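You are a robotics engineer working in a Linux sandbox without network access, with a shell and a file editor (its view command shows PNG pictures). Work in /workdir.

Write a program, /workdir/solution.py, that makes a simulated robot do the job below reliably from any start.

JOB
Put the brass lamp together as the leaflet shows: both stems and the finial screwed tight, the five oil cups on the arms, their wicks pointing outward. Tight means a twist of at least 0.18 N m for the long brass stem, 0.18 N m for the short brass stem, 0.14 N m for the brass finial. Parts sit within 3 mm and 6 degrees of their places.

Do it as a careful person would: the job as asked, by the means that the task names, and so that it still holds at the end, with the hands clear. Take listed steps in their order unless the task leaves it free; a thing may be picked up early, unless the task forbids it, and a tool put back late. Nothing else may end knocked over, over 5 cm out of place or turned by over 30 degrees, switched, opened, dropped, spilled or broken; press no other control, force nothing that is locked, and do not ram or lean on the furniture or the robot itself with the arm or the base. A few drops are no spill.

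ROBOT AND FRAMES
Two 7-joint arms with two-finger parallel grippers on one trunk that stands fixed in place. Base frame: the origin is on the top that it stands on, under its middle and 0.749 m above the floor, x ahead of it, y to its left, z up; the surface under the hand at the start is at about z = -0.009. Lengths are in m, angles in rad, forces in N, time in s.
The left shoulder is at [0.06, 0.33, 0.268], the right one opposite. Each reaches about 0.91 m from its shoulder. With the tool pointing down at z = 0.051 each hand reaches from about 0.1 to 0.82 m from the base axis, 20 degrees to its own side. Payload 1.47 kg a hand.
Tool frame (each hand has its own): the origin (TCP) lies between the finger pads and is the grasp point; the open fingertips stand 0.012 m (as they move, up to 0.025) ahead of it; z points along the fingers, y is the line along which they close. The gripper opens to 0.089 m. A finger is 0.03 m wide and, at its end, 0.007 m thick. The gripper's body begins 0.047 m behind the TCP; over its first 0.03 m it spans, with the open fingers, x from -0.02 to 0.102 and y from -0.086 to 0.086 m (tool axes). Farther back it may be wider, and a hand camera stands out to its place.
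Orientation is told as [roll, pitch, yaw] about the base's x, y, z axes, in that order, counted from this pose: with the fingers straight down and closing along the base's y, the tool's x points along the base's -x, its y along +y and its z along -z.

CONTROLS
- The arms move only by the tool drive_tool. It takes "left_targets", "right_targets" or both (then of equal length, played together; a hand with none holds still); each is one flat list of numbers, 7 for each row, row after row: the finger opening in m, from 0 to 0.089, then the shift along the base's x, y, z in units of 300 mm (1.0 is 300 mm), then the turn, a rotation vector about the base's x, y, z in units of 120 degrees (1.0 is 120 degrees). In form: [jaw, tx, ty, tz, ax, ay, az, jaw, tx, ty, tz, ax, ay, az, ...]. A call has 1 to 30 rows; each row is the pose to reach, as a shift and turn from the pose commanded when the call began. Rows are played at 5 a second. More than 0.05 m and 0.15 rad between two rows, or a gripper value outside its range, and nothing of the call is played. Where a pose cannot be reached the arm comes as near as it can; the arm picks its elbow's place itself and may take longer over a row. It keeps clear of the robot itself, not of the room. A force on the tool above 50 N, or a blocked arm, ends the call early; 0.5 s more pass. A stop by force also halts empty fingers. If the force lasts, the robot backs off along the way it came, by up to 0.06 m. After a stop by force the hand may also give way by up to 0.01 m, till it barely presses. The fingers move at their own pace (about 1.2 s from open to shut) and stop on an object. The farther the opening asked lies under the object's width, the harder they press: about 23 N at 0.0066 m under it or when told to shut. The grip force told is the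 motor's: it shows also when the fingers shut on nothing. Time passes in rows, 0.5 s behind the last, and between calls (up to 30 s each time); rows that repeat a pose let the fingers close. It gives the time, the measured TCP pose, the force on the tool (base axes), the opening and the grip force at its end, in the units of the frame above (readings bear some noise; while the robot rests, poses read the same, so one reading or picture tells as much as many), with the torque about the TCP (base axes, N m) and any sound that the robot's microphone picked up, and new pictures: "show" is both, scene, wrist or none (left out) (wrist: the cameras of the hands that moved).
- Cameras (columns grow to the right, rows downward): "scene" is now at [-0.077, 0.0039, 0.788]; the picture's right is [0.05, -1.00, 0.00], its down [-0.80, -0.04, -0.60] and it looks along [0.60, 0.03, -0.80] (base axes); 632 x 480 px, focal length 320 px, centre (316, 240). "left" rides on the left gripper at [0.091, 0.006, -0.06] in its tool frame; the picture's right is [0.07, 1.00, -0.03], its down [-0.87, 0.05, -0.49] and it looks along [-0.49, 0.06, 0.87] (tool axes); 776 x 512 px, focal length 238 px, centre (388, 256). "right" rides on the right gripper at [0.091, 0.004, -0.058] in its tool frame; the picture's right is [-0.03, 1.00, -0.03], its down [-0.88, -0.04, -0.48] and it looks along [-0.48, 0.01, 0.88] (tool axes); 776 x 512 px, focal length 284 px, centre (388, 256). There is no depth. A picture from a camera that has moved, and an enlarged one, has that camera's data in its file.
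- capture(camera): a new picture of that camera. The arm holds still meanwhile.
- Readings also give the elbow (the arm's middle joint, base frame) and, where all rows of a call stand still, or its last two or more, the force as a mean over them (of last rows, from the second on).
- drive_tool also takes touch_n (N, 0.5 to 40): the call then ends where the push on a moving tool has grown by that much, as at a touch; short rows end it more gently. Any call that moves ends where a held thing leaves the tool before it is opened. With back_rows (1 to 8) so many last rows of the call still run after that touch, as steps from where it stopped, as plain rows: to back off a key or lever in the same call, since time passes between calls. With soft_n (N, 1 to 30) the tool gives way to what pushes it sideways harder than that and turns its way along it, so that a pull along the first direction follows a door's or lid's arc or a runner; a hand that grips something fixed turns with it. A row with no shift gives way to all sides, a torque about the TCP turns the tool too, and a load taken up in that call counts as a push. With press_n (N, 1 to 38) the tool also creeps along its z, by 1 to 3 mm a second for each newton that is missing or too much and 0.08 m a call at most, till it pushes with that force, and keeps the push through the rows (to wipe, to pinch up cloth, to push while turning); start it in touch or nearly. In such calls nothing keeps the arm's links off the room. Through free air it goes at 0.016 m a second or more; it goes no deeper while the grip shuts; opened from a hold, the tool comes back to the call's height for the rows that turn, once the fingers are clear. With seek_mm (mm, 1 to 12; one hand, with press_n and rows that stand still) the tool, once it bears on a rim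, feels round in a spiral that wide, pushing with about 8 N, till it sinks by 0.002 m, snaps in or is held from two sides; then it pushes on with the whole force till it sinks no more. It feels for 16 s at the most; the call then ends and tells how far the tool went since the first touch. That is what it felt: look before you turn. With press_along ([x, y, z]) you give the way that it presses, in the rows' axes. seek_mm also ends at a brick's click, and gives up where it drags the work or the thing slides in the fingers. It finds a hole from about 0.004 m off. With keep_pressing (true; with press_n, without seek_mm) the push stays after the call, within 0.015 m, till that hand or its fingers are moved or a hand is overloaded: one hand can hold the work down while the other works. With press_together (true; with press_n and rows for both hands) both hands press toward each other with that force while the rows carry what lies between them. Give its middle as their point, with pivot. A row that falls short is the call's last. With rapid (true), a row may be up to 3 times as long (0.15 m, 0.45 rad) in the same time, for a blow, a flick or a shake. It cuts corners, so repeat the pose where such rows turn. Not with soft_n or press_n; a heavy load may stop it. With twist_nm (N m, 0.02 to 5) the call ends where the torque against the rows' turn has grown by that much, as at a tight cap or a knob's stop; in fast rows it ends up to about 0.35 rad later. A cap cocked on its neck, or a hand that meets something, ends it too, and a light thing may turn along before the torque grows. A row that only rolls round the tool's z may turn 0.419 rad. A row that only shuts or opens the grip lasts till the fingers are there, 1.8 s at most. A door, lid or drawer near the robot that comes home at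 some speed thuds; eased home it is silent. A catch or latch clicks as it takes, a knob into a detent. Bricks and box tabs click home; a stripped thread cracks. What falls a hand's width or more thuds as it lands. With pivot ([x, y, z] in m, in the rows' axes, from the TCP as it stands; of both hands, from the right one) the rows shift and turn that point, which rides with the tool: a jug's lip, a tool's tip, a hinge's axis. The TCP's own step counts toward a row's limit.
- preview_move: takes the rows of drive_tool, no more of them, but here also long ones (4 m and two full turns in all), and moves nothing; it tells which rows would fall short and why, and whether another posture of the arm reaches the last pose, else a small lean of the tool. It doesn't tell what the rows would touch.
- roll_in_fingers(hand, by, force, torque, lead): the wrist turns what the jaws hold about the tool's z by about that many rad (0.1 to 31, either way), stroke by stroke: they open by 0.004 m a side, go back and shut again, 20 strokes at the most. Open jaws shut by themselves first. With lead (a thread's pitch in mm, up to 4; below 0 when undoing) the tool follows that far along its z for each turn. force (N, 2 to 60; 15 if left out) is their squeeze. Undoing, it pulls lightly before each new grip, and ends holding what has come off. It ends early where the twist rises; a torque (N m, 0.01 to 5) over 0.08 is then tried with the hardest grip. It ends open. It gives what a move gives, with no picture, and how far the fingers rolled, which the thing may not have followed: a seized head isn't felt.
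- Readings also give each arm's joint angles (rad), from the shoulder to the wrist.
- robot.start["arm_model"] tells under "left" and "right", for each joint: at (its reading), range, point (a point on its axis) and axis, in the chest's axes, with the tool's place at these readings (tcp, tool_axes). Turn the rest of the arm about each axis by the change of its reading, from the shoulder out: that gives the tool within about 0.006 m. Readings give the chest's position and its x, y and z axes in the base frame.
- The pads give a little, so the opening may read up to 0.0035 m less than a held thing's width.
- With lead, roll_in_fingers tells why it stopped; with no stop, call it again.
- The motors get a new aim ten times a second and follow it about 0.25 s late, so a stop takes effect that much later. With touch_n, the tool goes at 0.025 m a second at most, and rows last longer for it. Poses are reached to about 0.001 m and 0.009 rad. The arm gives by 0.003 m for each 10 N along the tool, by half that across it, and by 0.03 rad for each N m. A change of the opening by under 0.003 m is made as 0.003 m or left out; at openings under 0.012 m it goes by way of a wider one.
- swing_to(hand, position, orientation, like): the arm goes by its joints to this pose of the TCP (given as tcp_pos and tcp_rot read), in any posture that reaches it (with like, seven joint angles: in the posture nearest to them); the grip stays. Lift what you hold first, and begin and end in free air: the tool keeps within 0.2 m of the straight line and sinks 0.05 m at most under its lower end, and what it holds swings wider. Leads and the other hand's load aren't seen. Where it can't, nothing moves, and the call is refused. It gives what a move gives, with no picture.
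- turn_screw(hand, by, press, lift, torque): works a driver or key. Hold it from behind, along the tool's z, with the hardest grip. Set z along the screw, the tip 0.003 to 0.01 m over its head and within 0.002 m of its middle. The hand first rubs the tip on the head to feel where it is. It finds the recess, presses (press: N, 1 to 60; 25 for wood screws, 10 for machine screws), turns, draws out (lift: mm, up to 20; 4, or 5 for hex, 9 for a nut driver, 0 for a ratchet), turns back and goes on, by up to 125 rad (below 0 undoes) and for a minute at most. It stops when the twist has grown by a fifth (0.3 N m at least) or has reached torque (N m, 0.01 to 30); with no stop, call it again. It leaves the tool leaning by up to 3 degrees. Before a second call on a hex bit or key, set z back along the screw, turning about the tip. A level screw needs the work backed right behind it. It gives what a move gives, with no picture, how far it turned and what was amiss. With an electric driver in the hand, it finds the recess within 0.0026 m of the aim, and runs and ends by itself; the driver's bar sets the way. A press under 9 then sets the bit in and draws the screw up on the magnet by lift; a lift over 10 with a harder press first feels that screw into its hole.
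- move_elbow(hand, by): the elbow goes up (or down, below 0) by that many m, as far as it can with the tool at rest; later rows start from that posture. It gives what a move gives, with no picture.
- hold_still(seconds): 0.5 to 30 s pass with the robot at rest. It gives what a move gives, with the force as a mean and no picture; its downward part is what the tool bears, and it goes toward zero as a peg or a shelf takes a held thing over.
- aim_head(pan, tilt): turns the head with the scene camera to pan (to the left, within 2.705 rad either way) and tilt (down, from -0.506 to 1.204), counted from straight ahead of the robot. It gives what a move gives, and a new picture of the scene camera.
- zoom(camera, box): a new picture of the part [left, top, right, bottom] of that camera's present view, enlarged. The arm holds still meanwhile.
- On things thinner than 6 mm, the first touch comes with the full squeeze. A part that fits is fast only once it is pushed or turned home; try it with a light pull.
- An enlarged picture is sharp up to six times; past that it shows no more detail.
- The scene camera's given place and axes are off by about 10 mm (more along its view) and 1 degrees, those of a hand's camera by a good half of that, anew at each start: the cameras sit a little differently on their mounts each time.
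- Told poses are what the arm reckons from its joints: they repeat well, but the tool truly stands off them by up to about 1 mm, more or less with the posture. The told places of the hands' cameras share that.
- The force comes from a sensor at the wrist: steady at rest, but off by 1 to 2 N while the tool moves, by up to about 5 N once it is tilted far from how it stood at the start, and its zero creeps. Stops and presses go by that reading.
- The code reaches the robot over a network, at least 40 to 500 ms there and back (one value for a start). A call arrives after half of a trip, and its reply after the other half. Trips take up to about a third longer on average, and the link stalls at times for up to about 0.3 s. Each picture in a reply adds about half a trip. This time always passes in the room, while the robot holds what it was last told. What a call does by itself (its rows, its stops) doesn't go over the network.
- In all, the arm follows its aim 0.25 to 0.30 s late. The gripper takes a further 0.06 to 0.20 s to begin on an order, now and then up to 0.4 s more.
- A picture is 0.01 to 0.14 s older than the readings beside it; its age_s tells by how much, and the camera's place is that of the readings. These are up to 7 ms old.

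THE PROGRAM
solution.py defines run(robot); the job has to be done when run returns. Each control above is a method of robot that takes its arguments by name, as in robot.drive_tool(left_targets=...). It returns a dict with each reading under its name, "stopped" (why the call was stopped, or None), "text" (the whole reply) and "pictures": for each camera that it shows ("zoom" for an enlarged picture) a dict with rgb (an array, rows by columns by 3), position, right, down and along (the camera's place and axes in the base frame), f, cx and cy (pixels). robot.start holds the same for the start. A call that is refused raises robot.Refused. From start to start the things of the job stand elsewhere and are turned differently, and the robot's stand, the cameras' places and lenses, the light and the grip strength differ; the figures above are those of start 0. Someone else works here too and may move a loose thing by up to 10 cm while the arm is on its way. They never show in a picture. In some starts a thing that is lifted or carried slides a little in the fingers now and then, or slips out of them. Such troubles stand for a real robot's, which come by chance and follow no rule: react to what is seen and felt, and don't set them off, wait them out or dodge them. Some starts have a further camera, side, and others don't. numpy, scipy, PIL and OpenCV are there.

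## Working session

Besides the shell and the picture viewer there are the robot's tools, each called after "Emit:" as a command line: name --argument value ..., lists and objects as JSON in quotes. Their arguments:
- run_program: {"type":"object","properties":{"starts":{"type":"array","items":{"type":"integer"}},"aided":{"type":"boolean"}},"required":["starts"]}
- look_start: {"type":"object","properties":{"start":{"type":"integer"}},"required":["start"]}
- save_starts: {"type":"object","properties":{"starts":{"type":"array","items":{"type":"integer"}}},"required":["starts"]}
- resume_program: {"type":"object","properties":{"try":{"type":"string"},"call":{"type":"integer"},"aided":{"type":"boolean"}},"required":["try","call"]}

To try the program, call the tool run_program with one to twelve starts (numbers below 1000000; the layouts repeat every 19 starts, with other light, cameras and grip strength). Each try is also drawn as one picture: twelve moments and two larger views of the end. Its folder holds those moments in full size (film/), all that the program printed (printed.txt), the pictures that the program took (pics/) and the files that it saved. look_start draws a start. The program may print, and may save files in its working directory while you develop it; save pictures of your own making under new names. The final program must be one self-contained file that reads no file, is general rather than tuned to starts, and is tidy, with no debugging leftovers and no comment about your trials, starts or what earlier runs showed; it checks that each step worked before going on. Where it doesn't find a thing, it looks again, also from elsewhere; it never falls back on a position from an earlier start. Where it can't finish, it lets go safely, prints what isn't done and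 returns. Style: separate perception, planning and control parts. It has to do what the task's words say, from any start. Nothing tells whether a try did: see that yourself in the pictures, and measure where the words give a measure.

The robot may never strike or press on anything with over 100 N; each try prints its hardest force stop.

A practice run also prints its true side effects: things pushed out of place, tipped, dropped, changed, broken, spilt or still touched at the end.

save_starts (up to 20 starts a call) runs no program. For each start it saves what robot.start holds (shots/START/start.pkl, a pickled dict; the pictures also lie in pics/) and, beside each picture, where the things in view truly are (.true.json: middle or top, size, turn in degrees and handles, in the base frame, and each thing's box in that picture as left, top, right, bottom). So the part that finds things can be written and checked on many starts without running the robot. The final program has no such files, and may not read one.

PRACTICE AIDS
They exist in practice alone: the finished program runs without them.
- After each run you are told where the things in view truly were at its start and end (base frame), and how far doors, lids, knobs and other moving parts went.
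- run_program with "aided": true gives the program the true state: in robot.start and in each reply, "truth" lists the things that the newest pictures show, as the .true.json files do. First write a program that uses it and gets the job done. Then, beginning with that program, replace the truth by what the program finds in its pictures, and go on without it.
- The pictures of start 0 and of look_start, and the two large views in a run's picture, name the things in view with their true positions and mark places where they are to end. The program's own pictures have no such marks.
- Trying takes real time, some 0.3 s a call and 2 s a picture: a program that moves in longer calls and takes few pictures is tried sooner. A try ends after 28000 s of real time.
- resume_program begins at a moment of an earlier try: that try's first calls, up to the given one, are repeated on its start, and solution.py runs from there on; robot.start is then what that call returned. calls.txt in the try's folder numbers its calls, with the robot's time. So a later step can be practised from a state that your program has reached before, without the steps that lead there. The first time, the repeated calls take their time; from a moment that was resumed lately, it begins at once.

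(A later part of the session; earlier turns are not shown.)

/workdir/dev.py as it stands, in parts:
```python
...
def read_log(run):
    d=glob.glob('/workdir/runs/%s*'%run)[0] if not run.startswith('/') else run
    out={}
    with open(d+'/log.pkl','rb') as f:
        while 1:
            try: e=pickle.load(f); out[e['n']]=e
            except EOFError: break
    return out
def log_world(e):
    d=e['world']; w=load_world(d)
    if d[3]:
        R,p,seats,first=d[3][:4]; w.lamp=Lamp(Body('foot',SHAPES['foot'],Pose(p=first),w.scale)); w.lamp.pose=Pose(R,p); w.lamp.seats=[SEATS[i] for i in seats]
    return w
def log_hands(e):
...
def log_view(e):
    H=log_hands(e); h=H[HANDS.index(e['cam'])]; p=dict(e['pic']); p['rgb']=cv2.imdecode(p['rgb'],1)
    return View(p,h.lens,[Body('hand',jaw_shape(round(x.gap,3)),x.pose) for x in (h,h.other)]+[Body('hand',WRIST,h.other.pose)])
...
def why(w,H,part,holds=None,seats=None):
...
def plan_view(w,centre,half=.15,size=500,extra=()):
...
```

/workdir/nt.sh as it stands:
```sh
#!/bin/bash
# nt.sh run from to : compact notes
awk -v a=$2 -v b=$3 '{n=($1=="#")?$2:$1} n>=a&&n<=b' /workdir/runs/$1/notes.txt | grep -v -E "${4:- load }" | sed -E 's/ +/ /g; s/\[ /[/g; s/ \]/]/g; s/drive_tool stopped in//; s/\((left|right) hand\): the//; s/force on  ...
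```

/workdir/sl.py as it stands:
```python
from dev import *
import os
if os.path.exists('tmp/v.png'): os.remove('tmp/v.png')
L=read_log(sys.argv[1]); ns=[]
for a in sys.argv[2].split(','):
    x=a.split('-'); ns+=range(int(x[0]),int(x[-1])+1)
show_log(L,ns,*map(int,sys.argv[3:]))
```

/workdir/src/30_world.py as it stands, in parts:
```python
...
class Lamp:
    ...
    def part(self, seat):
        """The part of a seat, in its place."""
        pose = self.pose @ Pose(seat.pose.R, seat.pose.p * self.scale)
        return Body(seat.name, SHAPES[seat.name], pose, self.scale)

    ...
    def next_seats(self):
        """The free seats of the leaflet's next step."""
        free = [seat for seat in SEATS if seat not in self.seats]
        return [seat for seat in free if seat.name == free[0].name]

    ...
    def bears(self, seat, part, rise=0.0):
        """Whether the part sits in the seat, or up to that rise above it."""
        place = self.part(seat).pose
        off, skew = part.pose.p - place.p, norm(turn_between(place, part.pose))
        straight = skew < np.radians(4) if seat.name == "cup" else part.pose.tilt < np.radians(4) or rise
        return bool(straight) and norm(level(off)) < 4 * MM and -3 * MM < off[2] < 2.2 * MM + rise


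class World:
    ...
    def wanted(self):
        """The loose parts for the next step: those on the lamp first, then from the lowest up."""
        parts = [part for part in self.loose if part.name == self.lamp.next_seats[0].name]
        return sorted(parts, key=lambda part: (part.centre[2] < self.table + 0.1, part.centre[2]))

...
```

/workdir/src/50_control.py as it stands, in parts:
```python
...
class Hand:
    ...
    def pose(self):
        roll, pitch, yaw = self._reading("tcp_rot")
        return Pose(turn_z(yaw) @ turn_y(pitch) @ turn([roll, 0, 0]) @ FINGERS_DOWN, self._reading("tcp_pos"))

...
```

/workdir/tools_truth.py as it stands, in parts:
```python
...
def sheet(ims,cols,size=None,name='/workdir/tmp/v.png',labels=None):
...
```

```bash
cd /workdir && cat > sm.sh <<'E'
#!/bin/bash
# sm.sh run starts... : only what is unusual
r=$1; shift
for s in "$@"; do f=runs/${r}_start$s/notes.txt; echo "== $s: $(grep -c ' joint ' $f) joints, $(grep -c ' rolled ' $f) strokes, margins $(grep ' tight ' $f | sed 's/.*margin=//' | tr '\n' ' ')"; ./nt.sh ${r}_start$s 40 9999 xxx | grep -v -E ' (load|joint|rolled|plan|look|down|grip|confirm|inspect|tight|drawn) |touch$|twist$' | cut -c1-130 | head -${N:-14}; done
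E
./sm.sh 023 1 8 9 11 12 14; ./nt.sh 023_start8 313 440 ' load |joint' | cut -c1-170 | head -24
```

```text
== 1: 43 joints, 15 strokes, margins 1.8 1.8 1.4 
== 8: 41 joints, 19 strokes, margins 1.8 1.8 1.4 
 321 575 missed l p[353.3 384. 40.3] F[0.2 0.3 0.2] g15.5/0 width=31.52
 323 578 SETBACK why=the fingers missed the cup
 484 846 survey lacking={}
 484 846 shift l p[459.6 360.1 320.4] F[0.2 0.1 0.] g87.4/0 kind=cup(180, 5)
 487 859 SETBACK why=the cup is no longer where it was
 513 902 survey lacking={}
 513 902 shift l p[460.6 359.9 320.6] F[-0.1 0.2 -0.2] g87.4/0 kind=cup(180, 5)
 525 931 SETBACK why=the cup is no longer where it was
 552 978 survey lacking={}
== 9: 42 joints, 16 strokes, margins 1.8 1.8 1.4 
 67 140 SETBACK why=the long stem is no longer where it was
 100 192 survey lacking={}
 461 786 SETBACK why=there is no way to take the cup
 496 845 survey lacking={}
 496 845 SETBACK why=there is no way to take the cup
 527 903 survey lacking={}
== 11: 50 joints, 17 strokes, margins 1.8 1.8 1.4 
 # 224  row 4  held thing left the tool
 225 363 SETBACK why=the wheel has slipped out
 260 419 survey lacking={}
== 12: 43 joints, 16 strokes, margins 1.8 1.8 1.4 
== 14: 53 joints, 16 strokes, margins 1.8 1.8 1.4 
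 313 555 confirm <finial s0.66 t0.3 T[527 136 226] t0 y162 e[-0.1 -1.7 1.3]> off=[-0.45 -0.94 1.84] turn=[0.19 0.17 0.21]
 313 555 plan l p[526.7 135.8 254.3] F[0.2 0.5 0.1] g56.8/0 kind=cup(0, 9) place=[0. 0. 25.4]
 319 570 look l p[355.7 388. 84.4] F[-0.1 0.4 0.1] g45.5/0 <cup s0.74 t0.3 T[357 380 13] t0 y-59> moved=[-0.51 0.2 -0.01]
 320 574 down l p[353.5 384.1 40.4] F[0. 0.6 -0.1] g45.5/0 short=0.45
 321 575 missed l p[353.3 384. 40.3] F[0.2 0.3 0.2] g15.5/0 width=31.52
 323 578 SETBACK why=the fingers missed the cup
 323 578 plan l p[353.5 384.2 85.6] F[0.2 0.6 -0.1] g45.5/0 kind=cup(0, 9) place=[0. 0. 25.4]
 333 603 look l p[615.7 364.4 88.7] F[-0.3 0.1 0.] g45.5/0 <cup s0.76 t0.2 T[618 360 17] t0 y-71> moved=[0.3 -0.42 0.]
 334 607 down l p[615.3 364.2 41.4] F[0.3 0.5 0.2] g45.5/0 short=-1.52
 335 608 grip l p[615.5 364.2 42.5] F[0.1 0.6 0.1] g31.7/27 width=31.52
 352 627 confirm <cup s0.71 t0.3 T[527 68 200] t0 y-90> off=[0.18 -0.4 -0.65] turn=[0.11 0.24 -0.21]
 352 627 plan l p[526.4 73.2 271.3] F[0.1 0.4 -0.1] g41.9/0 kind=cup(0, 9) place=[0. 0. 25.4]
 364 660 look l p[511. 329.8 86.9] F[0.2 0.2 0.1] g45.9/0 <cup s0.77 t0.3 T[514 323 17] t0 y-71> moved=[0.05 0.48 0.]
 365 663 down l p[511.4 327.4 43.] F[0.2 0.3 0.2] g45.5/0 short=-0.08
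 366 665 grip l p[511.3 327.4 42.9] F[0. 0.2 0.3] g31.7/29 width=31.52
 389 691 confirm <cup s0.70 t0.2 T[567 190 200] t0 y53> off=[0.3 0.23 -0.51] turn=[0.01 0.15 -0.65]
 389 691 plan l p[563.6 187.6 272.3] F[0.1 0.3 -0.1] g41.9/0 kind=cup(0, 9) place=[0. 0. 25.4]
 398 718 look l p[552. 381.2 88.9] F[0.1 0.1 0.2] g45.9/0 <cup s0.78 t0.3 T[553 375 17] t0 y-88> moved=[-0.01 0.25 -0.]
 399 722 down l p[550.9 381.6 43.] F[0.3 0.1 0.3] g45.9/0 short=-0.33
 400 723 grip l p[551. 381.6 43.3] F[0.3 0.3 0.6] g31.7/28 width=31.52
 427 750 confirm <cup s0.70 t0.3 T[488 191 200] t0 y125> off=[-0.08 0.1 -0.66] turn=[-0.33 0.03 -0.04]
 427 750 plan l p[490.9 187.1 271.5] F[0.1 0.1 -0.3] g41.9/0 kind=cup(0, 9) place=[0. 0. 25.4]
 436 774 look l p[447.9 344.4 88.3] F[0.3 -0.1 0.] g45.9/0 <cup s0.76 t0.3 T[449 339 17] t0 y-71> moved=[-0.04 0.17 0.]
 437 778 down l p[447.2 343.8 42.9] F[0.4 0.3 0.2] g45.9/0 short=-0.55
```

```bash
cd /workdir && ./nt.sh 023_start8 484 570 ' load |joint' | cut -c1-170 | head -24; python sl.py 023_start8 319,487,516-525,555-562 4 400
```

```text
 484 846 survey lacking={}
 484 846 shift l p[459.6 360.1 320.4] F[0.2 0.1 0.] g87.4/0 kind=cup(180, 5)
 487 859 look l p[416.5 443.7 84.9] F[-0.4 0.4 -0.3] g20.1/0 <cup s0.44 t163.4 T[420 421 13] t180 y-28> moved=[0.61 2.7 0.01]
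 487 859 SETBACK why=the cup is no longer where it was
 513 902 survey lacking={}
 513 902 shift l p[460.6 359.9 320.6] F[-0.1 0.2 -0.2] g87.4/0 kind=cup(180, 5)
 515 911 look l p[421.9 425.2 85.8] F[0.2 0.2 0.] g19.5/0 <cup s0.57 t177.7 T[420 421 13] t180 y-28> moved=[-1.32 -0.2 0.01]
 516 915 down l p[414.4 422.9 42.1] F[0. 0.1 -0.1] g19.5/0 short=0.14
 517 917 grip l p[414.3 422.9 42.1] F[-0.1 0.2 0.] g5.9/27 width=5.75
 525 931 look l p[540.3 431.1 59.5] F[-0.5 0.1 0.1] g18.2/0 <cup s0.07 t106.7 T[503 394 5] t53 y94> moved=[-1.47 2.21 0.]
 525 931 SETBACK why=the cup is no longer where it was
 552 978 survey lacking={}
 552 978 plan l p[460.5 359.7 319.3] F[-0.1 0.2 -0.2] g87.4/0 kind=cup(10, 3.5) place=[0. 0. 25.4]
 557 996 look l p[456.1 417.7 63.7] F[-0.3 0. 0.] g40.3/0 <cup s0.75 t53.2 T[503 394 5] t53 y95> moved=[-0.02 0. 0.]
 558 1000 down l p[482. 402. 29.8] F[-0.2 0.3 -0.1] g40.3/0 short=-0.37
 559 1001 grip l p[482.1 402.1 30.] F[-0.1 -0.1 0.4] g31.7/28 width=31.52
```

View /workdir/tmp/v.png

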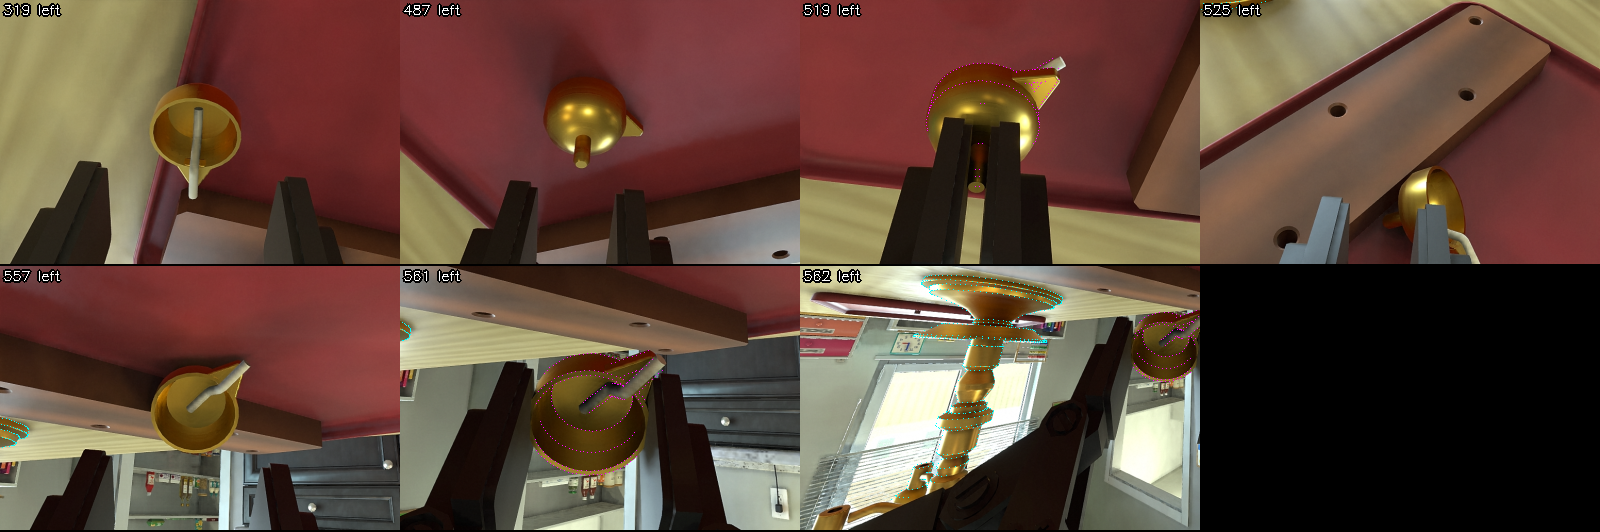

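```bash
cd /workdir && ./nt.sh 023_start9 527 545 ' load |joint' | cut -c1-170 | head -8; cat > tmp/q9.py <<'E'
from dev import *
import os; os.remove('tmp/v.png')
L=read_log('023_start9'); e=L[461]; w=log_world(e); H=log_hands(e)
p=w.wanted[0]; s=[s for s in w.lamp.next_seats if w.lamp.bears(s,p)][0]; w.loose.remove(p); w.lamp.seats.append(s)
c=w.wanted[0]; print(c.pose.p,c.pose.z,c.pose.R[:,0],w.lamp.part(w.lamp.next_seats[0]).pose.R[:,0]); why(w,H,c)
ims=[plan_view(w,c.centre,.08)]+[log_view(L[n]).rgb for n in L if 528<n<540][:2]
sheet(ims,3,(500,400))
E
python tmp/q9.py
```

```text
 527 903 survey lacking={}
 527 903 plan l p[458.9 361. 320.2] F[0.2 -0.2 0.2] g88.4/0 kind=cup(-50, 1.5) place=[5.3 0. 26.5]
 533 925 look l p[460.9 267.7 77.2] F[0.1 -0.2 0.1] g54.5/0 <cup s0.65 t53.5 T[465 253 4] t53 y8> moved=[-0.35 -0.6 0.01]
 534 929 down l p[462.6 262.5 33.3] F[0. -0.2 0.2] g54.5/0 short=0.02
 535 930 grip l p[463.1 262.4 35.3] F[-0.9 -0.5 4.7] g40.0/28 width=40.95
[ 0.4624  0.2421 -0.0047] [-0.1258  0.8008  0.5855] [0.9918 0.1156 0.055 ] [ 0.288  -0.9576  0.    ]
left {'tight': 1314, 'pick': 30} placeable 0 []
right {'tight': 1314, 'pick': 30} placeable 0 []
```

View /workdir/tmp/v.png

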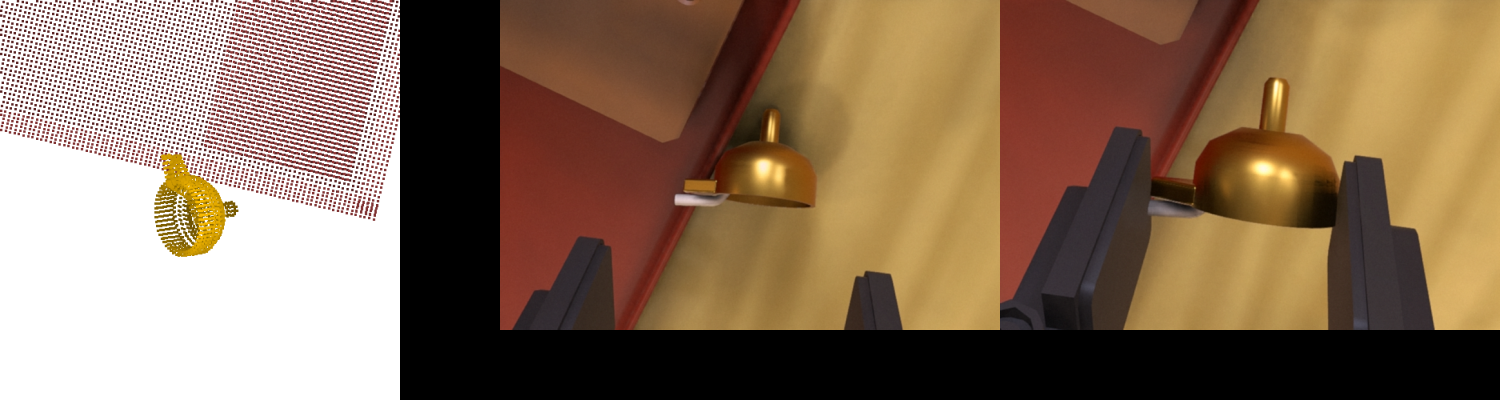

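```bash
cd /workdir && ls && wc -l src/*.py exp/dbg.py && cat src/00_head.py && cat build.sh sm.sh nt.sh
```

```text
build.sh
dev.py
ed.py
exp
last.py
nt.sh
pics
runs
shots
sl.py
sm.sh
solution.py
src
start0
tmp
tools_truth.py
   122 src/00_head.py
   354 src/10_shapes.py
   243 src/20_fit.py
    91 src/30_world.py
   297 src/32_find.py
    68 src/34_track.py
   239 src/40_plan.py
   266 src/42_grasp.py
   143 src/50_control.py
   377 src/60_job.py
    38 exp/dbg.py
  2238 total
"""Puts the five-wick brass lamp together with two arms.

The file has five parts:
  shapes      what the lamp's parts, the trays, the leaflet and the hands look like
  perception  finds these shapes in the hand cameras' pictures and fits them to the edges
  planning    arm kinematics, clearances, paths and grasps
  control     the calls to the robot
  job         the steps of the leaflet, each with its checks and its second tries
Lengths are in metres; the drawings of the shapes are in millimetres.
"""
import contextlib
import itertools
from collections import Counter
from dataclasses import dataclass
from functools import cached_property, lru_cache

import cv2
import numpy as np
from scipy import ndimage, optimize

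MM = 0.001
UP = np.array([0.0, 0.0, 1.0])
HANDS = ("left", "right")
FINGERS_DOWN = np.diag([-1.0, 1.0, -1.0])
CHANCE = np.random.default_rng(0)


class Setback(Exception):
    """A step did not come off and may be tried anew."""


def norm(v):
    return np.linalg.norm(v, axis=-1)


def unit(v):
    v = np.asarray(v, float)
    return v / np.maximum(norm(v), 1e-12)[..., None]


def turn(vector):
    """The rotation matrix of a rotation vector."""
    return cv2.Rodrigues(np.asarray(vector, float))[0]


def turn_vector(matrix):
    return cv2.Rodrigues(matrix)[0].ravel()


def turn_y(angle):
    return turn([0.0, angle, 0.0])


def turn_z(angle):
    return turn([0.0, 0.0, angle])


def angle_between(a, b):
    return np.arctan2(norm(np.cross(a, b)), np.dot(a, b))


def turn_onto(a, b):
    """The least rotation that takes direction a to direction b."""
    return turn(unit(np.cross(a, b)) * angle_between(a, b))


def turn_between(a, b):
    """The rotation vector that takes the axes of pose a to those of pose b."""
    return turn_vector(b.R @ a.R.T)


def level(v):
    return v * np.array([1.0, 1.0, 0.0])


def heading(v):
    return np.arctan2(v[1], v[0])


def wrap(angle):
    return (angle + np.pi) % (2 * np.pi) - np.pi


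def circle(count):
    return np.arange(count) * 2 * np.pi / count


class Pose:
    """A rigid placement: axes R (as columns) and origin p."""

    def __init__(self, R=None, p=(0.0, 0.0, 0.0)):
        self.R = np.eye(3) if R is None else np.array(R, float)
        self.p = np.array(p, float)

    def __matmul__(self, other):
        return Pose(self.R @ other.R, self.R @ other.p + self.p)

    def inverse(self):
        return Pose(self.R.T, -self.p @ self.R)

    def out(self, points):
        return np.asarray(points) @ self.R.T + self.p

    def into(self, points):
        return (np.asarray(points) - self.p) @ self.R

    def shifted(self, shift):
        return Pose(self.R, self.p + shift)

    def turned(self, R, about):
        return Pose(R @ self.R, R @ (self.p - about) + about)

    def backed(self, distance):
        return self.shifted(-distance * self.z)

    @property
    def z(self):
        return self.R[:, 2]

    @property
    def tilt(self):
        return float(np.arccos(np.clip(self.R[2, 2], -1, 1)))
#!/bin/bash
# usage: build.sh [extra files]
cd /workdir; python - "$@" <<'P'
import glob,sys
open('solution.py','w').write('\n\n\n'.join(open(f).read().strip('\n') for f in sorted(glob.glob('src/*.py'))+sys.argv[1:])+'\n')
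P
python -c "compile(open('solution.py').read(),'s','exec')"; wc -l solution.py
#!/bin/bash
# sm.sh run starts... : only what is unusual
r=$1; shift
for s in "$@"; do f=runs/${r}_start$s/notes.txt; echo "== $s: $(grep -c ' joint ' $f) joints, $(grep -c ' rolled ' $f) strokes, margins $(grep ' tight ' $f | sed 's/.*margin=//' | tr '\n' ' ')"; ./nt.sh ${r}_start$s 40 9999 xxx | grep -v -E ' (load|joint|rolled|plan|look|down|grip|confirm|inspect|tight|drawn) |touch$|twist$' | cut -c1-130 | head -${N:-14}; done
#!/bin/bash
# nt.sh run from to : compact notes
awk -v a=$2 -v b=$3 '{n=($1=="#")?$2:$1} n>=a&&n<=b' /workdir/runs/$1/notes.txt | grep -v -E "${4:- load }" | sed -E 's/ +/ /g; s/\[ /[/g; s/ \]/]/g; s/drive_tool stopped in//; s/\((left|right) hand\): the//; s/force on the tool changed by as much as was asked/touch/; s/torque grew by the amount asked/twist/' | cut -c1-190
```

```bash
cd /workdir && cat src/60_job.py
```

```text
# ======================================================================================
# Job
# ======================================================================================


class Assembly:
    """The steps of the leaflet. Each one checks its result and raises a setback if that is amiss."""

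    PATIENCE = 14

    def __init__(self, robot):
        link = Link(robot)
        self.world, self.hands = World(), [Hand(link, name) for name in HANDS]
        self.hands[0].other, self.hands[1].other = self.hands[::-1]
        self.surveys, self.failures, self.done = 0, [], False

    # ---- getting about and looking ----

    def go(self, hand, goal, onward=()):
        """Travels to the goal; if there is no way, first the other hand and then this one go home."""
        for mover in (None, hand.other, hand):
            if mover:
                mover.travel(self.world, mover.home)
            if hand.travel(self.world, goal, onward):
                return
        raise Setback(f"the {hand.name} hand finds no way")

    def go_home(self):
        for hand in self.hands:
            if not hand.travel(self.world, hand.home):
                hand.move(hand.pose.shifted(max(hand.home.p[2] - hand.pose.p[2], 0) * UP), touch_n=8)
        for hand in self.hands:
            if norm(hand.pose.p - hand.home.p) > 10 * MM:
                self.go(hand, hand.home)

    def views_of(self, target, radius):
        return [hand.look(target, radius) for hand in self.hands if hand.faces(target)]

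    def post_watch(self, hand, other_tool, target, rises=(0.26, 0.5)):
        """Brings a hand to where its camera shows the target from another side than the other hand's."""
        for pose in watch_poses(self.world, hand, other_tool, target, rises)[:6]:
            if norm(pose.p - hand.pose.p) < 20 * MM or hand.travel(self.world, pose):
                return hand.open(hand.WIDEST)
        return self.go(hand, hand.home)

    def survey(self):
        """Looks over the whole table with both hands, each time from another height."""
        lift, views = (0, 70 * MM, 30 * MM)[self.surveys % 3], []
        self.surveys += 1
        self.go_home()
        for hand in self.hands:
            hand.jaw = hand.WIDEST
            for pose in survey_poses(hand, lift):
                if self.world.room(pose.out(moving_points(hand))) > 20 * MM and hand.travel(self.world, pose):
                    views.append(hand.look())
            self.go(hand, hand.home)
        read_table(self.world, views)
        note("survey", lacking=str(dict(self.world.lacking)))

    def check_lamp(self):
        whole = self.world.lamp.whole
        views = self.views_of(whole.centre, whole.radius + 10 * MM)
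        if not locate_lamp(self.world, views):
            locate_lamp(self.world, [hand.look() for hand in self.hands])

    def check_part(self, hand, part):
        """Looks closely at a loose part. It is forgotten if it is not there."""
        world = self.world
        world.loose.remove(part)
        seen = locate_part(part, [hand.look(part.centre, part.radius + 25 * MM)], world.bodies)
        note("look", hand, seen, moved=seen.centre - part.centre)
        if seen.support < SURE:
            raise Setback(f"the {part.name} is no longer where it was")
        part.pose = seen.pose
        world.loose.append(part)

    # ---- taking a part ----

    def take(self, hand, grasp):
        world, part, planned = self.world, grasp.part, grasp.tool
        hand.jaw = grasp.opening
        self.go(hand, planned.backed(APPROACH), [planned, planned.shifted(LIFT * UP)])
        self.check_part(hand, part)
        change = norm(grasp.tool.p - planned.p) + 0.05 * norm(turn_between(planned, grasp.tool))
        if change > 15 * MM or change > 4 * MM and pick_cost(world, hand, grasp) == np.inf:
            raise Setback(f"the {part.name} has shifted")
        world.loose.remove(part)
        above = grasp.tool.backed(APPROACH)
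        hand.follow(straight(hand.pose, above, 4 * MM) + straight(above, grasp.tool, 4 * MM), touch_n=5)
        short = (grasp.tool.p - hand.pose.p) @ grasp.tool.z
        note("down", hand, short=short)
        if short > 4 * MM or not hand.grip(grasp.width):
            note("missed", hand, width=grasp.width)
            self.let_go(hand, grasp.opening)
            raise Setback(f"the fingers missed the {part.name}")
        note("grip", hand, width=grasp.width)
        hand.load = part.at(hand.pose.inverse() @ part.pose)
        hand.move(hand.pose.shifted(LIFT * UP), 8 * MM)
        self.check_load(hand, [hand.look(hand.pose.out(hand.load.centre), part.radius + 10 * MM)])

    def check_load(self, hand, views):
        """The part in a hand, as the views show it."""
        if not hand.holds:
            raise Setback(f"the {hand.load.name} has slipped out")
        part = locate_load(hand.pose, hand.load, views, self.world.parts)
        note("load", hand, part, moved=(hand.pose.inverse() @ part.pose).p - hand.load.pose.p)
        if part.support < DOUBTFUL:
            raise Setback(f"the {part.name} is not seen in the fingers")
        hand.load = part.at(hand.pose.inverse() @ part.pose)
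        return part

    def let_go(self, hand, opening):
        hand.open(opening)
        hand.move(hand.pose.backed(APPROACH), 12 * MM)

    def lay_down(self, hand):
        """Puts the load on a free spot, lying so that it can be taken anew."""
        for tool in itertools.islice(laying_poses(self.world, hand), 8):
            if hand.travel(self.world, tool.shifted(LIFT * UP), [tool]):
                hand.move(tool, 4 * MM, touch_n=3)
                part = hand.load.at(hand.pose @ hand.load.pose)
                self.let_go(hand, hand.gap + 12 * MM)
                self.world.loose.append(part)
                return self.check_part(hand, part)
        raise Setback(f"there is no room to lay the {hand.load.name} down")

    # ---- putting it in its place ----

    def watch_joint(self, hand, seat, tool):
        """Has the other hand look at the stud or socket that this one works on."""
        joint = self.world.lamp.part(seat).point(seat.entry * UP)
        self.post_watch(hand.other, tool.shifted(entry_height(self.world, seat) * UP), joint)

    def measure_load(self, hand, seat):
        """The pose of a load near its seat, and the pose in which it would rest there."""
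        views = self.views_of(hand.pose.out(hand.load.pose.p), max(hand.load.radius + 5 * MM, 45 * MM))
        if load_hidden(self.world, hand, hand.load, hand.pose) > 0.5 and hand.holds:
            part, doubt = hand.load.at(hand.pose @ hand.load.pose), UNTURNED
        else:
            part, doubt = self.check_load(hand, views), FREE
        if not measure_joint(self.world, views, seat, part, doubt):
            self.check_lamp()
            if not measure_joint(self.world, views, seat, part, doubt):
                raise Setback(f"the place of the {seat.name} is not in sight")
        hand.load = part.at(hand.pose.inverse() @ part.pose)
        rest = resting_pose(self.world, seat, part.pose.R)
        note("joint", hand, part, off=part.pose.p - rest.p, turn=np.degrees(turn_between(rest, part.pose)) / 1e3)
        return part.pose, rest

    def insert(self, hand, seat):
        """Lines the load up with its stud or socket, by the views of both hands, and lets it down.
        A part with a thread is down when it is felt to bear on that."""
        entry, slack, misses, firm, free = entry_height(self.world, seat), 0.5 * MM, 0, False, hand.force
        for _ in range(20):
            pose, rest = self.measure_load(hand, seat)
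            height, aside = (pose.p - rest.p)[2], norm(level(pose.p - rest.p))
            entered = aside < np.interp(entry - height, (0.5 * MM, 4 * MM), (0.8 * MM, 2 * MM), left=0)
            push = (hand.force - free)[2]
            if entered and (height < 1.5 * MM or seat.twist and (height < 3 * MM or firm or push > 5)):
                return
            if entered and push < 10:
                hand.move(rest.shifted(height * UP) @ hand.load.pose.inverse())
                firm = hand.move(hand.pose.shifted(-height * UP), MM, touch_n=6)
                continue
            if height < entry + 1.5 * MM:
                hand.move(hand.pose.shifted((entry + 4 * MM - height) * UP), 5 * MM)
                misses, slack, firm = misses + 1, 0.5 * MM, False
            over = rest.shifted(revolve(0.5 * MM * (misses > 1), entry + 4 * MM, 2.4 * misses))
            if max(norm((over.p - pose.p) * (1, 1, 0.3)), 0.04 * norm(turn_between(over, pose))) > slack:
                hand.move(over @ hand.load.pose.inverse(), 8 * MM)
                slack = min(slack + 0.12 * MM, MM)
            else:
                hand.move(hand.pose.shifted(-height * UP), 1.3 * MM, touch_n=3)
        raise Setback(f"the {seat.name} does not go into its place")

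    def confirm(self, seat, part):
        """Measures how a part that no hand holds sits on the lamp. It is forgotten if it is not there."""
        views = self.views_of(part.centre, part.radius + 15 * MM)
        part.pose = locate_seated(self.world.lamp, views, seat, [part.pose]).pose
        seen = measure_joint(self.world, views, seat, part)
        rest = self.world.lamp.part(seat).pose
        note("confirm", None, part, off=part.pose.p - rest.p, turn=np.degrees(turn_between(rest, part.pose)) / 1e3)
        if not seen:
            self.world.loose.remove(part)
            raise Setback(f"the {seat.name} is not seen in its place")

    def draw_near(self, hand):
        """Slides a far lamp, which the hand holds, within easy reach."""
        shift = plan_drawing_near(self.world, self.hands)
        if norm(shift):
            start = hand.pose
            hand.move(start.shifted(shift), 3 * MM, touch_n=16)
            self.world.lamp.pose = self.world.lamp.pose.shifted(level(hand.pose.p - start.p))
            note("drawn", hand, shift=shift)

    def mount(self, hand, grasp, seat, tool):
        """Takes a part and puts it in its place."""
        world, part = self.world, grasp.part
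        note("plan", hand, kind=part.name + str(grasp.kind[1:]), place=np.multiply(grasp.kind[0].place, MM))
        self.watch_joint(hand, seat, tool)
        self.take(hand, grasp)
        self.check_lamp()
        opening = grasp.width + 10 * MM
        _, seat, tool = plan_placing(world, hand, hand.load, opening, near=tool)
        if seat is None:
            raise Setback(f"the {part.name} can't be put in place as it is held")
        above = tool.shifted((entry_height(world, seat) + HOVER) * UP)
        self.go(hand, above, [tool])
        self.watch_joint(hand, seat, tool)
        try:
            self.insert(hand, seat)
        except Setback:
            hand.move(hand.pose.shifted((above.p - hand.pose.p) * UP), 5 * MM)
            raise
        if part.name == "dish":
            self.draw_near(hand)
        part.pose = hand.pose @ hand.load.pose
        world.loose.append(part)
        self.let_go(hand, opening)
        self.confirm(seat, part)

    # ---- screwing ----

    def screw(self, seat, part):
        """Screws down a part that stands on its stud."""
        world = self.world
        options = {hand: screwing_poses(world, hand, part) for hand in self.hands}
        hand = min(self.hands, key=lambda hand: options[hand][0][0] + norm(hand.pose.p - part.centre))
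        width = 2 * norm(level(part.local(part.skin(3 * MM)))).max() * part.scale
        poses = [pose for cost, pose in options[hand] if cost < np.inf]
        if not poses:
            raise Setback(f"no hand gets over the {seat.name}")
        self.post_watch(hand.other, poses[0], part.pose.p)
        hand.jaw = width + 30 * MM
        if not any(hand.travel(world, pose.backed(HOVER), [pose]) for pose in poses[:4]):
            self.go(hand, poses[0].backed(HOVER), poses[:1])
        self.post_watch(hand.other, hand.pose, part.pose.p)
        self.confirm(seat, part)
        above, wrist = hand.pose, hand.wrist
        height = screwing_poses(world, hand, part)[0][1].p[2]
        hand.jaw = width + 14 * MM
        try:
            hand.move(Pose(turn_onto(above.z, -UP) @ above.R, level(part.pose.p) + height * UP), 4 * MM, touch_n=5)
            tight = self.run_down(hand, width) and self.tighten(hand, seat, width)
        finally:
            hand.open(width + 30 * MM)
            hand.move(hand.pose.shifted((above.p - hand.pose.p) * UP), 12 * MM)
            hand.roll(wrist - hand.wrist)
        part.pose = world.lamp.part(seat).pose.shifted(MM * UP)
        self.confirm(seat, part)
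        if not (tight and world.lamp.bears(seat, part)):
            raise Setback(f"the {seat.name} is not screwed tight")

    def run_down(self, hand, width):
        """Turns the part between the fingers, stroke by stroke. Tells whether the twist rose."""
        turns = 0
        while turns < 12:
            hand.roll(free_roll(self.world, hand, -1))
            hand.grip(width)
            free, angle = hand.torque, free_roll(self.world, hand, 1)
            turns += max(angle, 1) / (2 * np.pi)
            stopped = hand.roll(angle, round(angle / (2 * np.pi) * PITCH, 3), twist_nm=0.1)
            note("rolled", hand, twist=(hand.torque - free) / 1e3, angle=angle / 1e3)
            hand.open(width + 10 * MM)
            if stopped:
                return True
        return False

    def tighten(self, hand, seat, width):
        """Turns on slowly till the wrist feels well over the twist that makes the part tight.
        The pads alone would slip on a stem, so there the palm presses on its stud as well."""
        hand.roll(np.clip(free_roll(self.world, hand, 1) - 2.5, free_roll(self.world, hand, -1), 0))
        stem = seat.name != "finial"
        if stem:
            hand.move(hand.pose.shifted(-10 * MM * UP), 1.3 * MM, touch_n=3)
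        for margin in (1.8, 1.5, 1.2) if stem else (1.4, 1.2, 1.1):
            free = hand.torque
            hand.grip(width)
            stopped = hand.roll(0.7, rate=0.05, twist_nm=margin * seat.twist, **{"press_n": 14} if stem else {})
            note("tight", hand, twist=(hand.torque - free) / 1e3, margin=margin / 1e3)
            hand.open(width + 10 * MM)
            if stopped and "torque" in stopped:
                return True
        return False

    # ---- the whole job ----

    def inspect(self):
        """Looks at the lamp from two sides, for a part at one of its next seats and for cups that are amiss.
        Such parts count as loose."""
        world, lamp, views = self.world, self.world.lamp, []
        seats = [seat for seat in lamp.seats if seat.name == "cup"] + lamp.next_seats
        middle = lamp.whole.point((seats[0].pose.p + 20 * MM) * UP)
        for hand in self.hands:
            self.go(hand.other, hand.other.home)
            self.post_watch(hand, hand.other.pose, middle, (0.75, 1.0))
            views.append(hand.look(middle, 0.1))
        if not locate_lamp(world, views):
            self.check_lamp()
            raise Setback("the lamp is not where it was")
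        for seat in seats:
            filled = seat in lamp.seats
            lamp.seats = [other for other in lamp.seats if other is not seat]
            part = locate_seated(lamp, views, seat)
            seen = measure_joint(world, views, seat, part) and (filled or part.support > SURE)
            rest = lamp.part(seat).pose
            note("inspect", None, part, off=part.pose.p - rest.p, turn=np.degrees(turn_between(rest, part.pose)) / 1e3)
            if seen and filled and lamp.bears(seat, part):
                lamp.seats.append(seat)
            elif seen:
                world.loose.append(part)
        self.done = not lamp.next_seats

    def advance(self):
        """Does the next thing that the lamp needs."""
        world, lamp = self.world, self.world.lamp
        for hand in self.hands:
            if hand.load and hand.holds:
                return self.lay_down(hand)
            hand.load = None
        if lamp and not lamp.next_seats:
            return self.inspect()
        if not lamp or not world.wanted:
            self.survey()
            return world.wanted or self.inspect()
        for seat, part in itertools.product(lamp.next_seats, world.wanted):
            if lamp.bears(seat, part, seat.entry * bool(seat.twist)):
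                if seat.twist:
                    self.screw(seat, part)
                if seat.name == "wheel":
                    lamp.follow(part)
                world.loose.remove(part)
                return lamp.seats.append(seat)
        for part in world.wanted:
            if plan := plan_transfer(world, self.hands, part, self.failures):
                self.failures.append((plan[0], plan[1].tool))
                self.mount(*plan)
                return self.failures.clear()
            if plan := plan_shifting(world, self.hands, part, self.failures):
                self.failures.append((plan[0], plan[1].tool))
                note("shift", plan[0], kind=plan[1].part.name + str(plan[1].kind[1:]))
                return self.take(*plan)
        world.loose.remove(part)
        raise Setback(f"there is no way to take the {part.name}")

    def work(self):
        """Goes on till the lamp is done or one step has failed too often."""
        tries = Counter()
        while not self.done and max(tries.values(), default=0) < self.PATIENCE:
            tries[len(self.world.lamp.seats) if self.world.lamp else 0] += 1
            try:
                self.advance()
            except Setback as setback:
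                print(f"Setback: {setback}.")
                note("SETBACK", why=str(setback))

    def finish(self):
        """Lays down what a hand still holds, takes the hands clear and tells what is left undone."""
        for hand in self.hands:
            if hand.load and hand.holds:
                with contextlib.suppress(Setback):
                    self.lay_down(hand)
        with contextlib.suppress(Setback):
            self.go_home()
        missing = [seat.name for seat in SEATS[1:] if not self.world.lamp or seat not in self.world.lamp.seats]
        if self.done:
            print("The lamp is put together.")
        else:
            print(f"Not done: {', '.join(missing) or 'the last look at the lamp'}.")


def run(robot):
    job = Assembly(robot)
    try:
        job.work()
    finally:
        job.finish()
```

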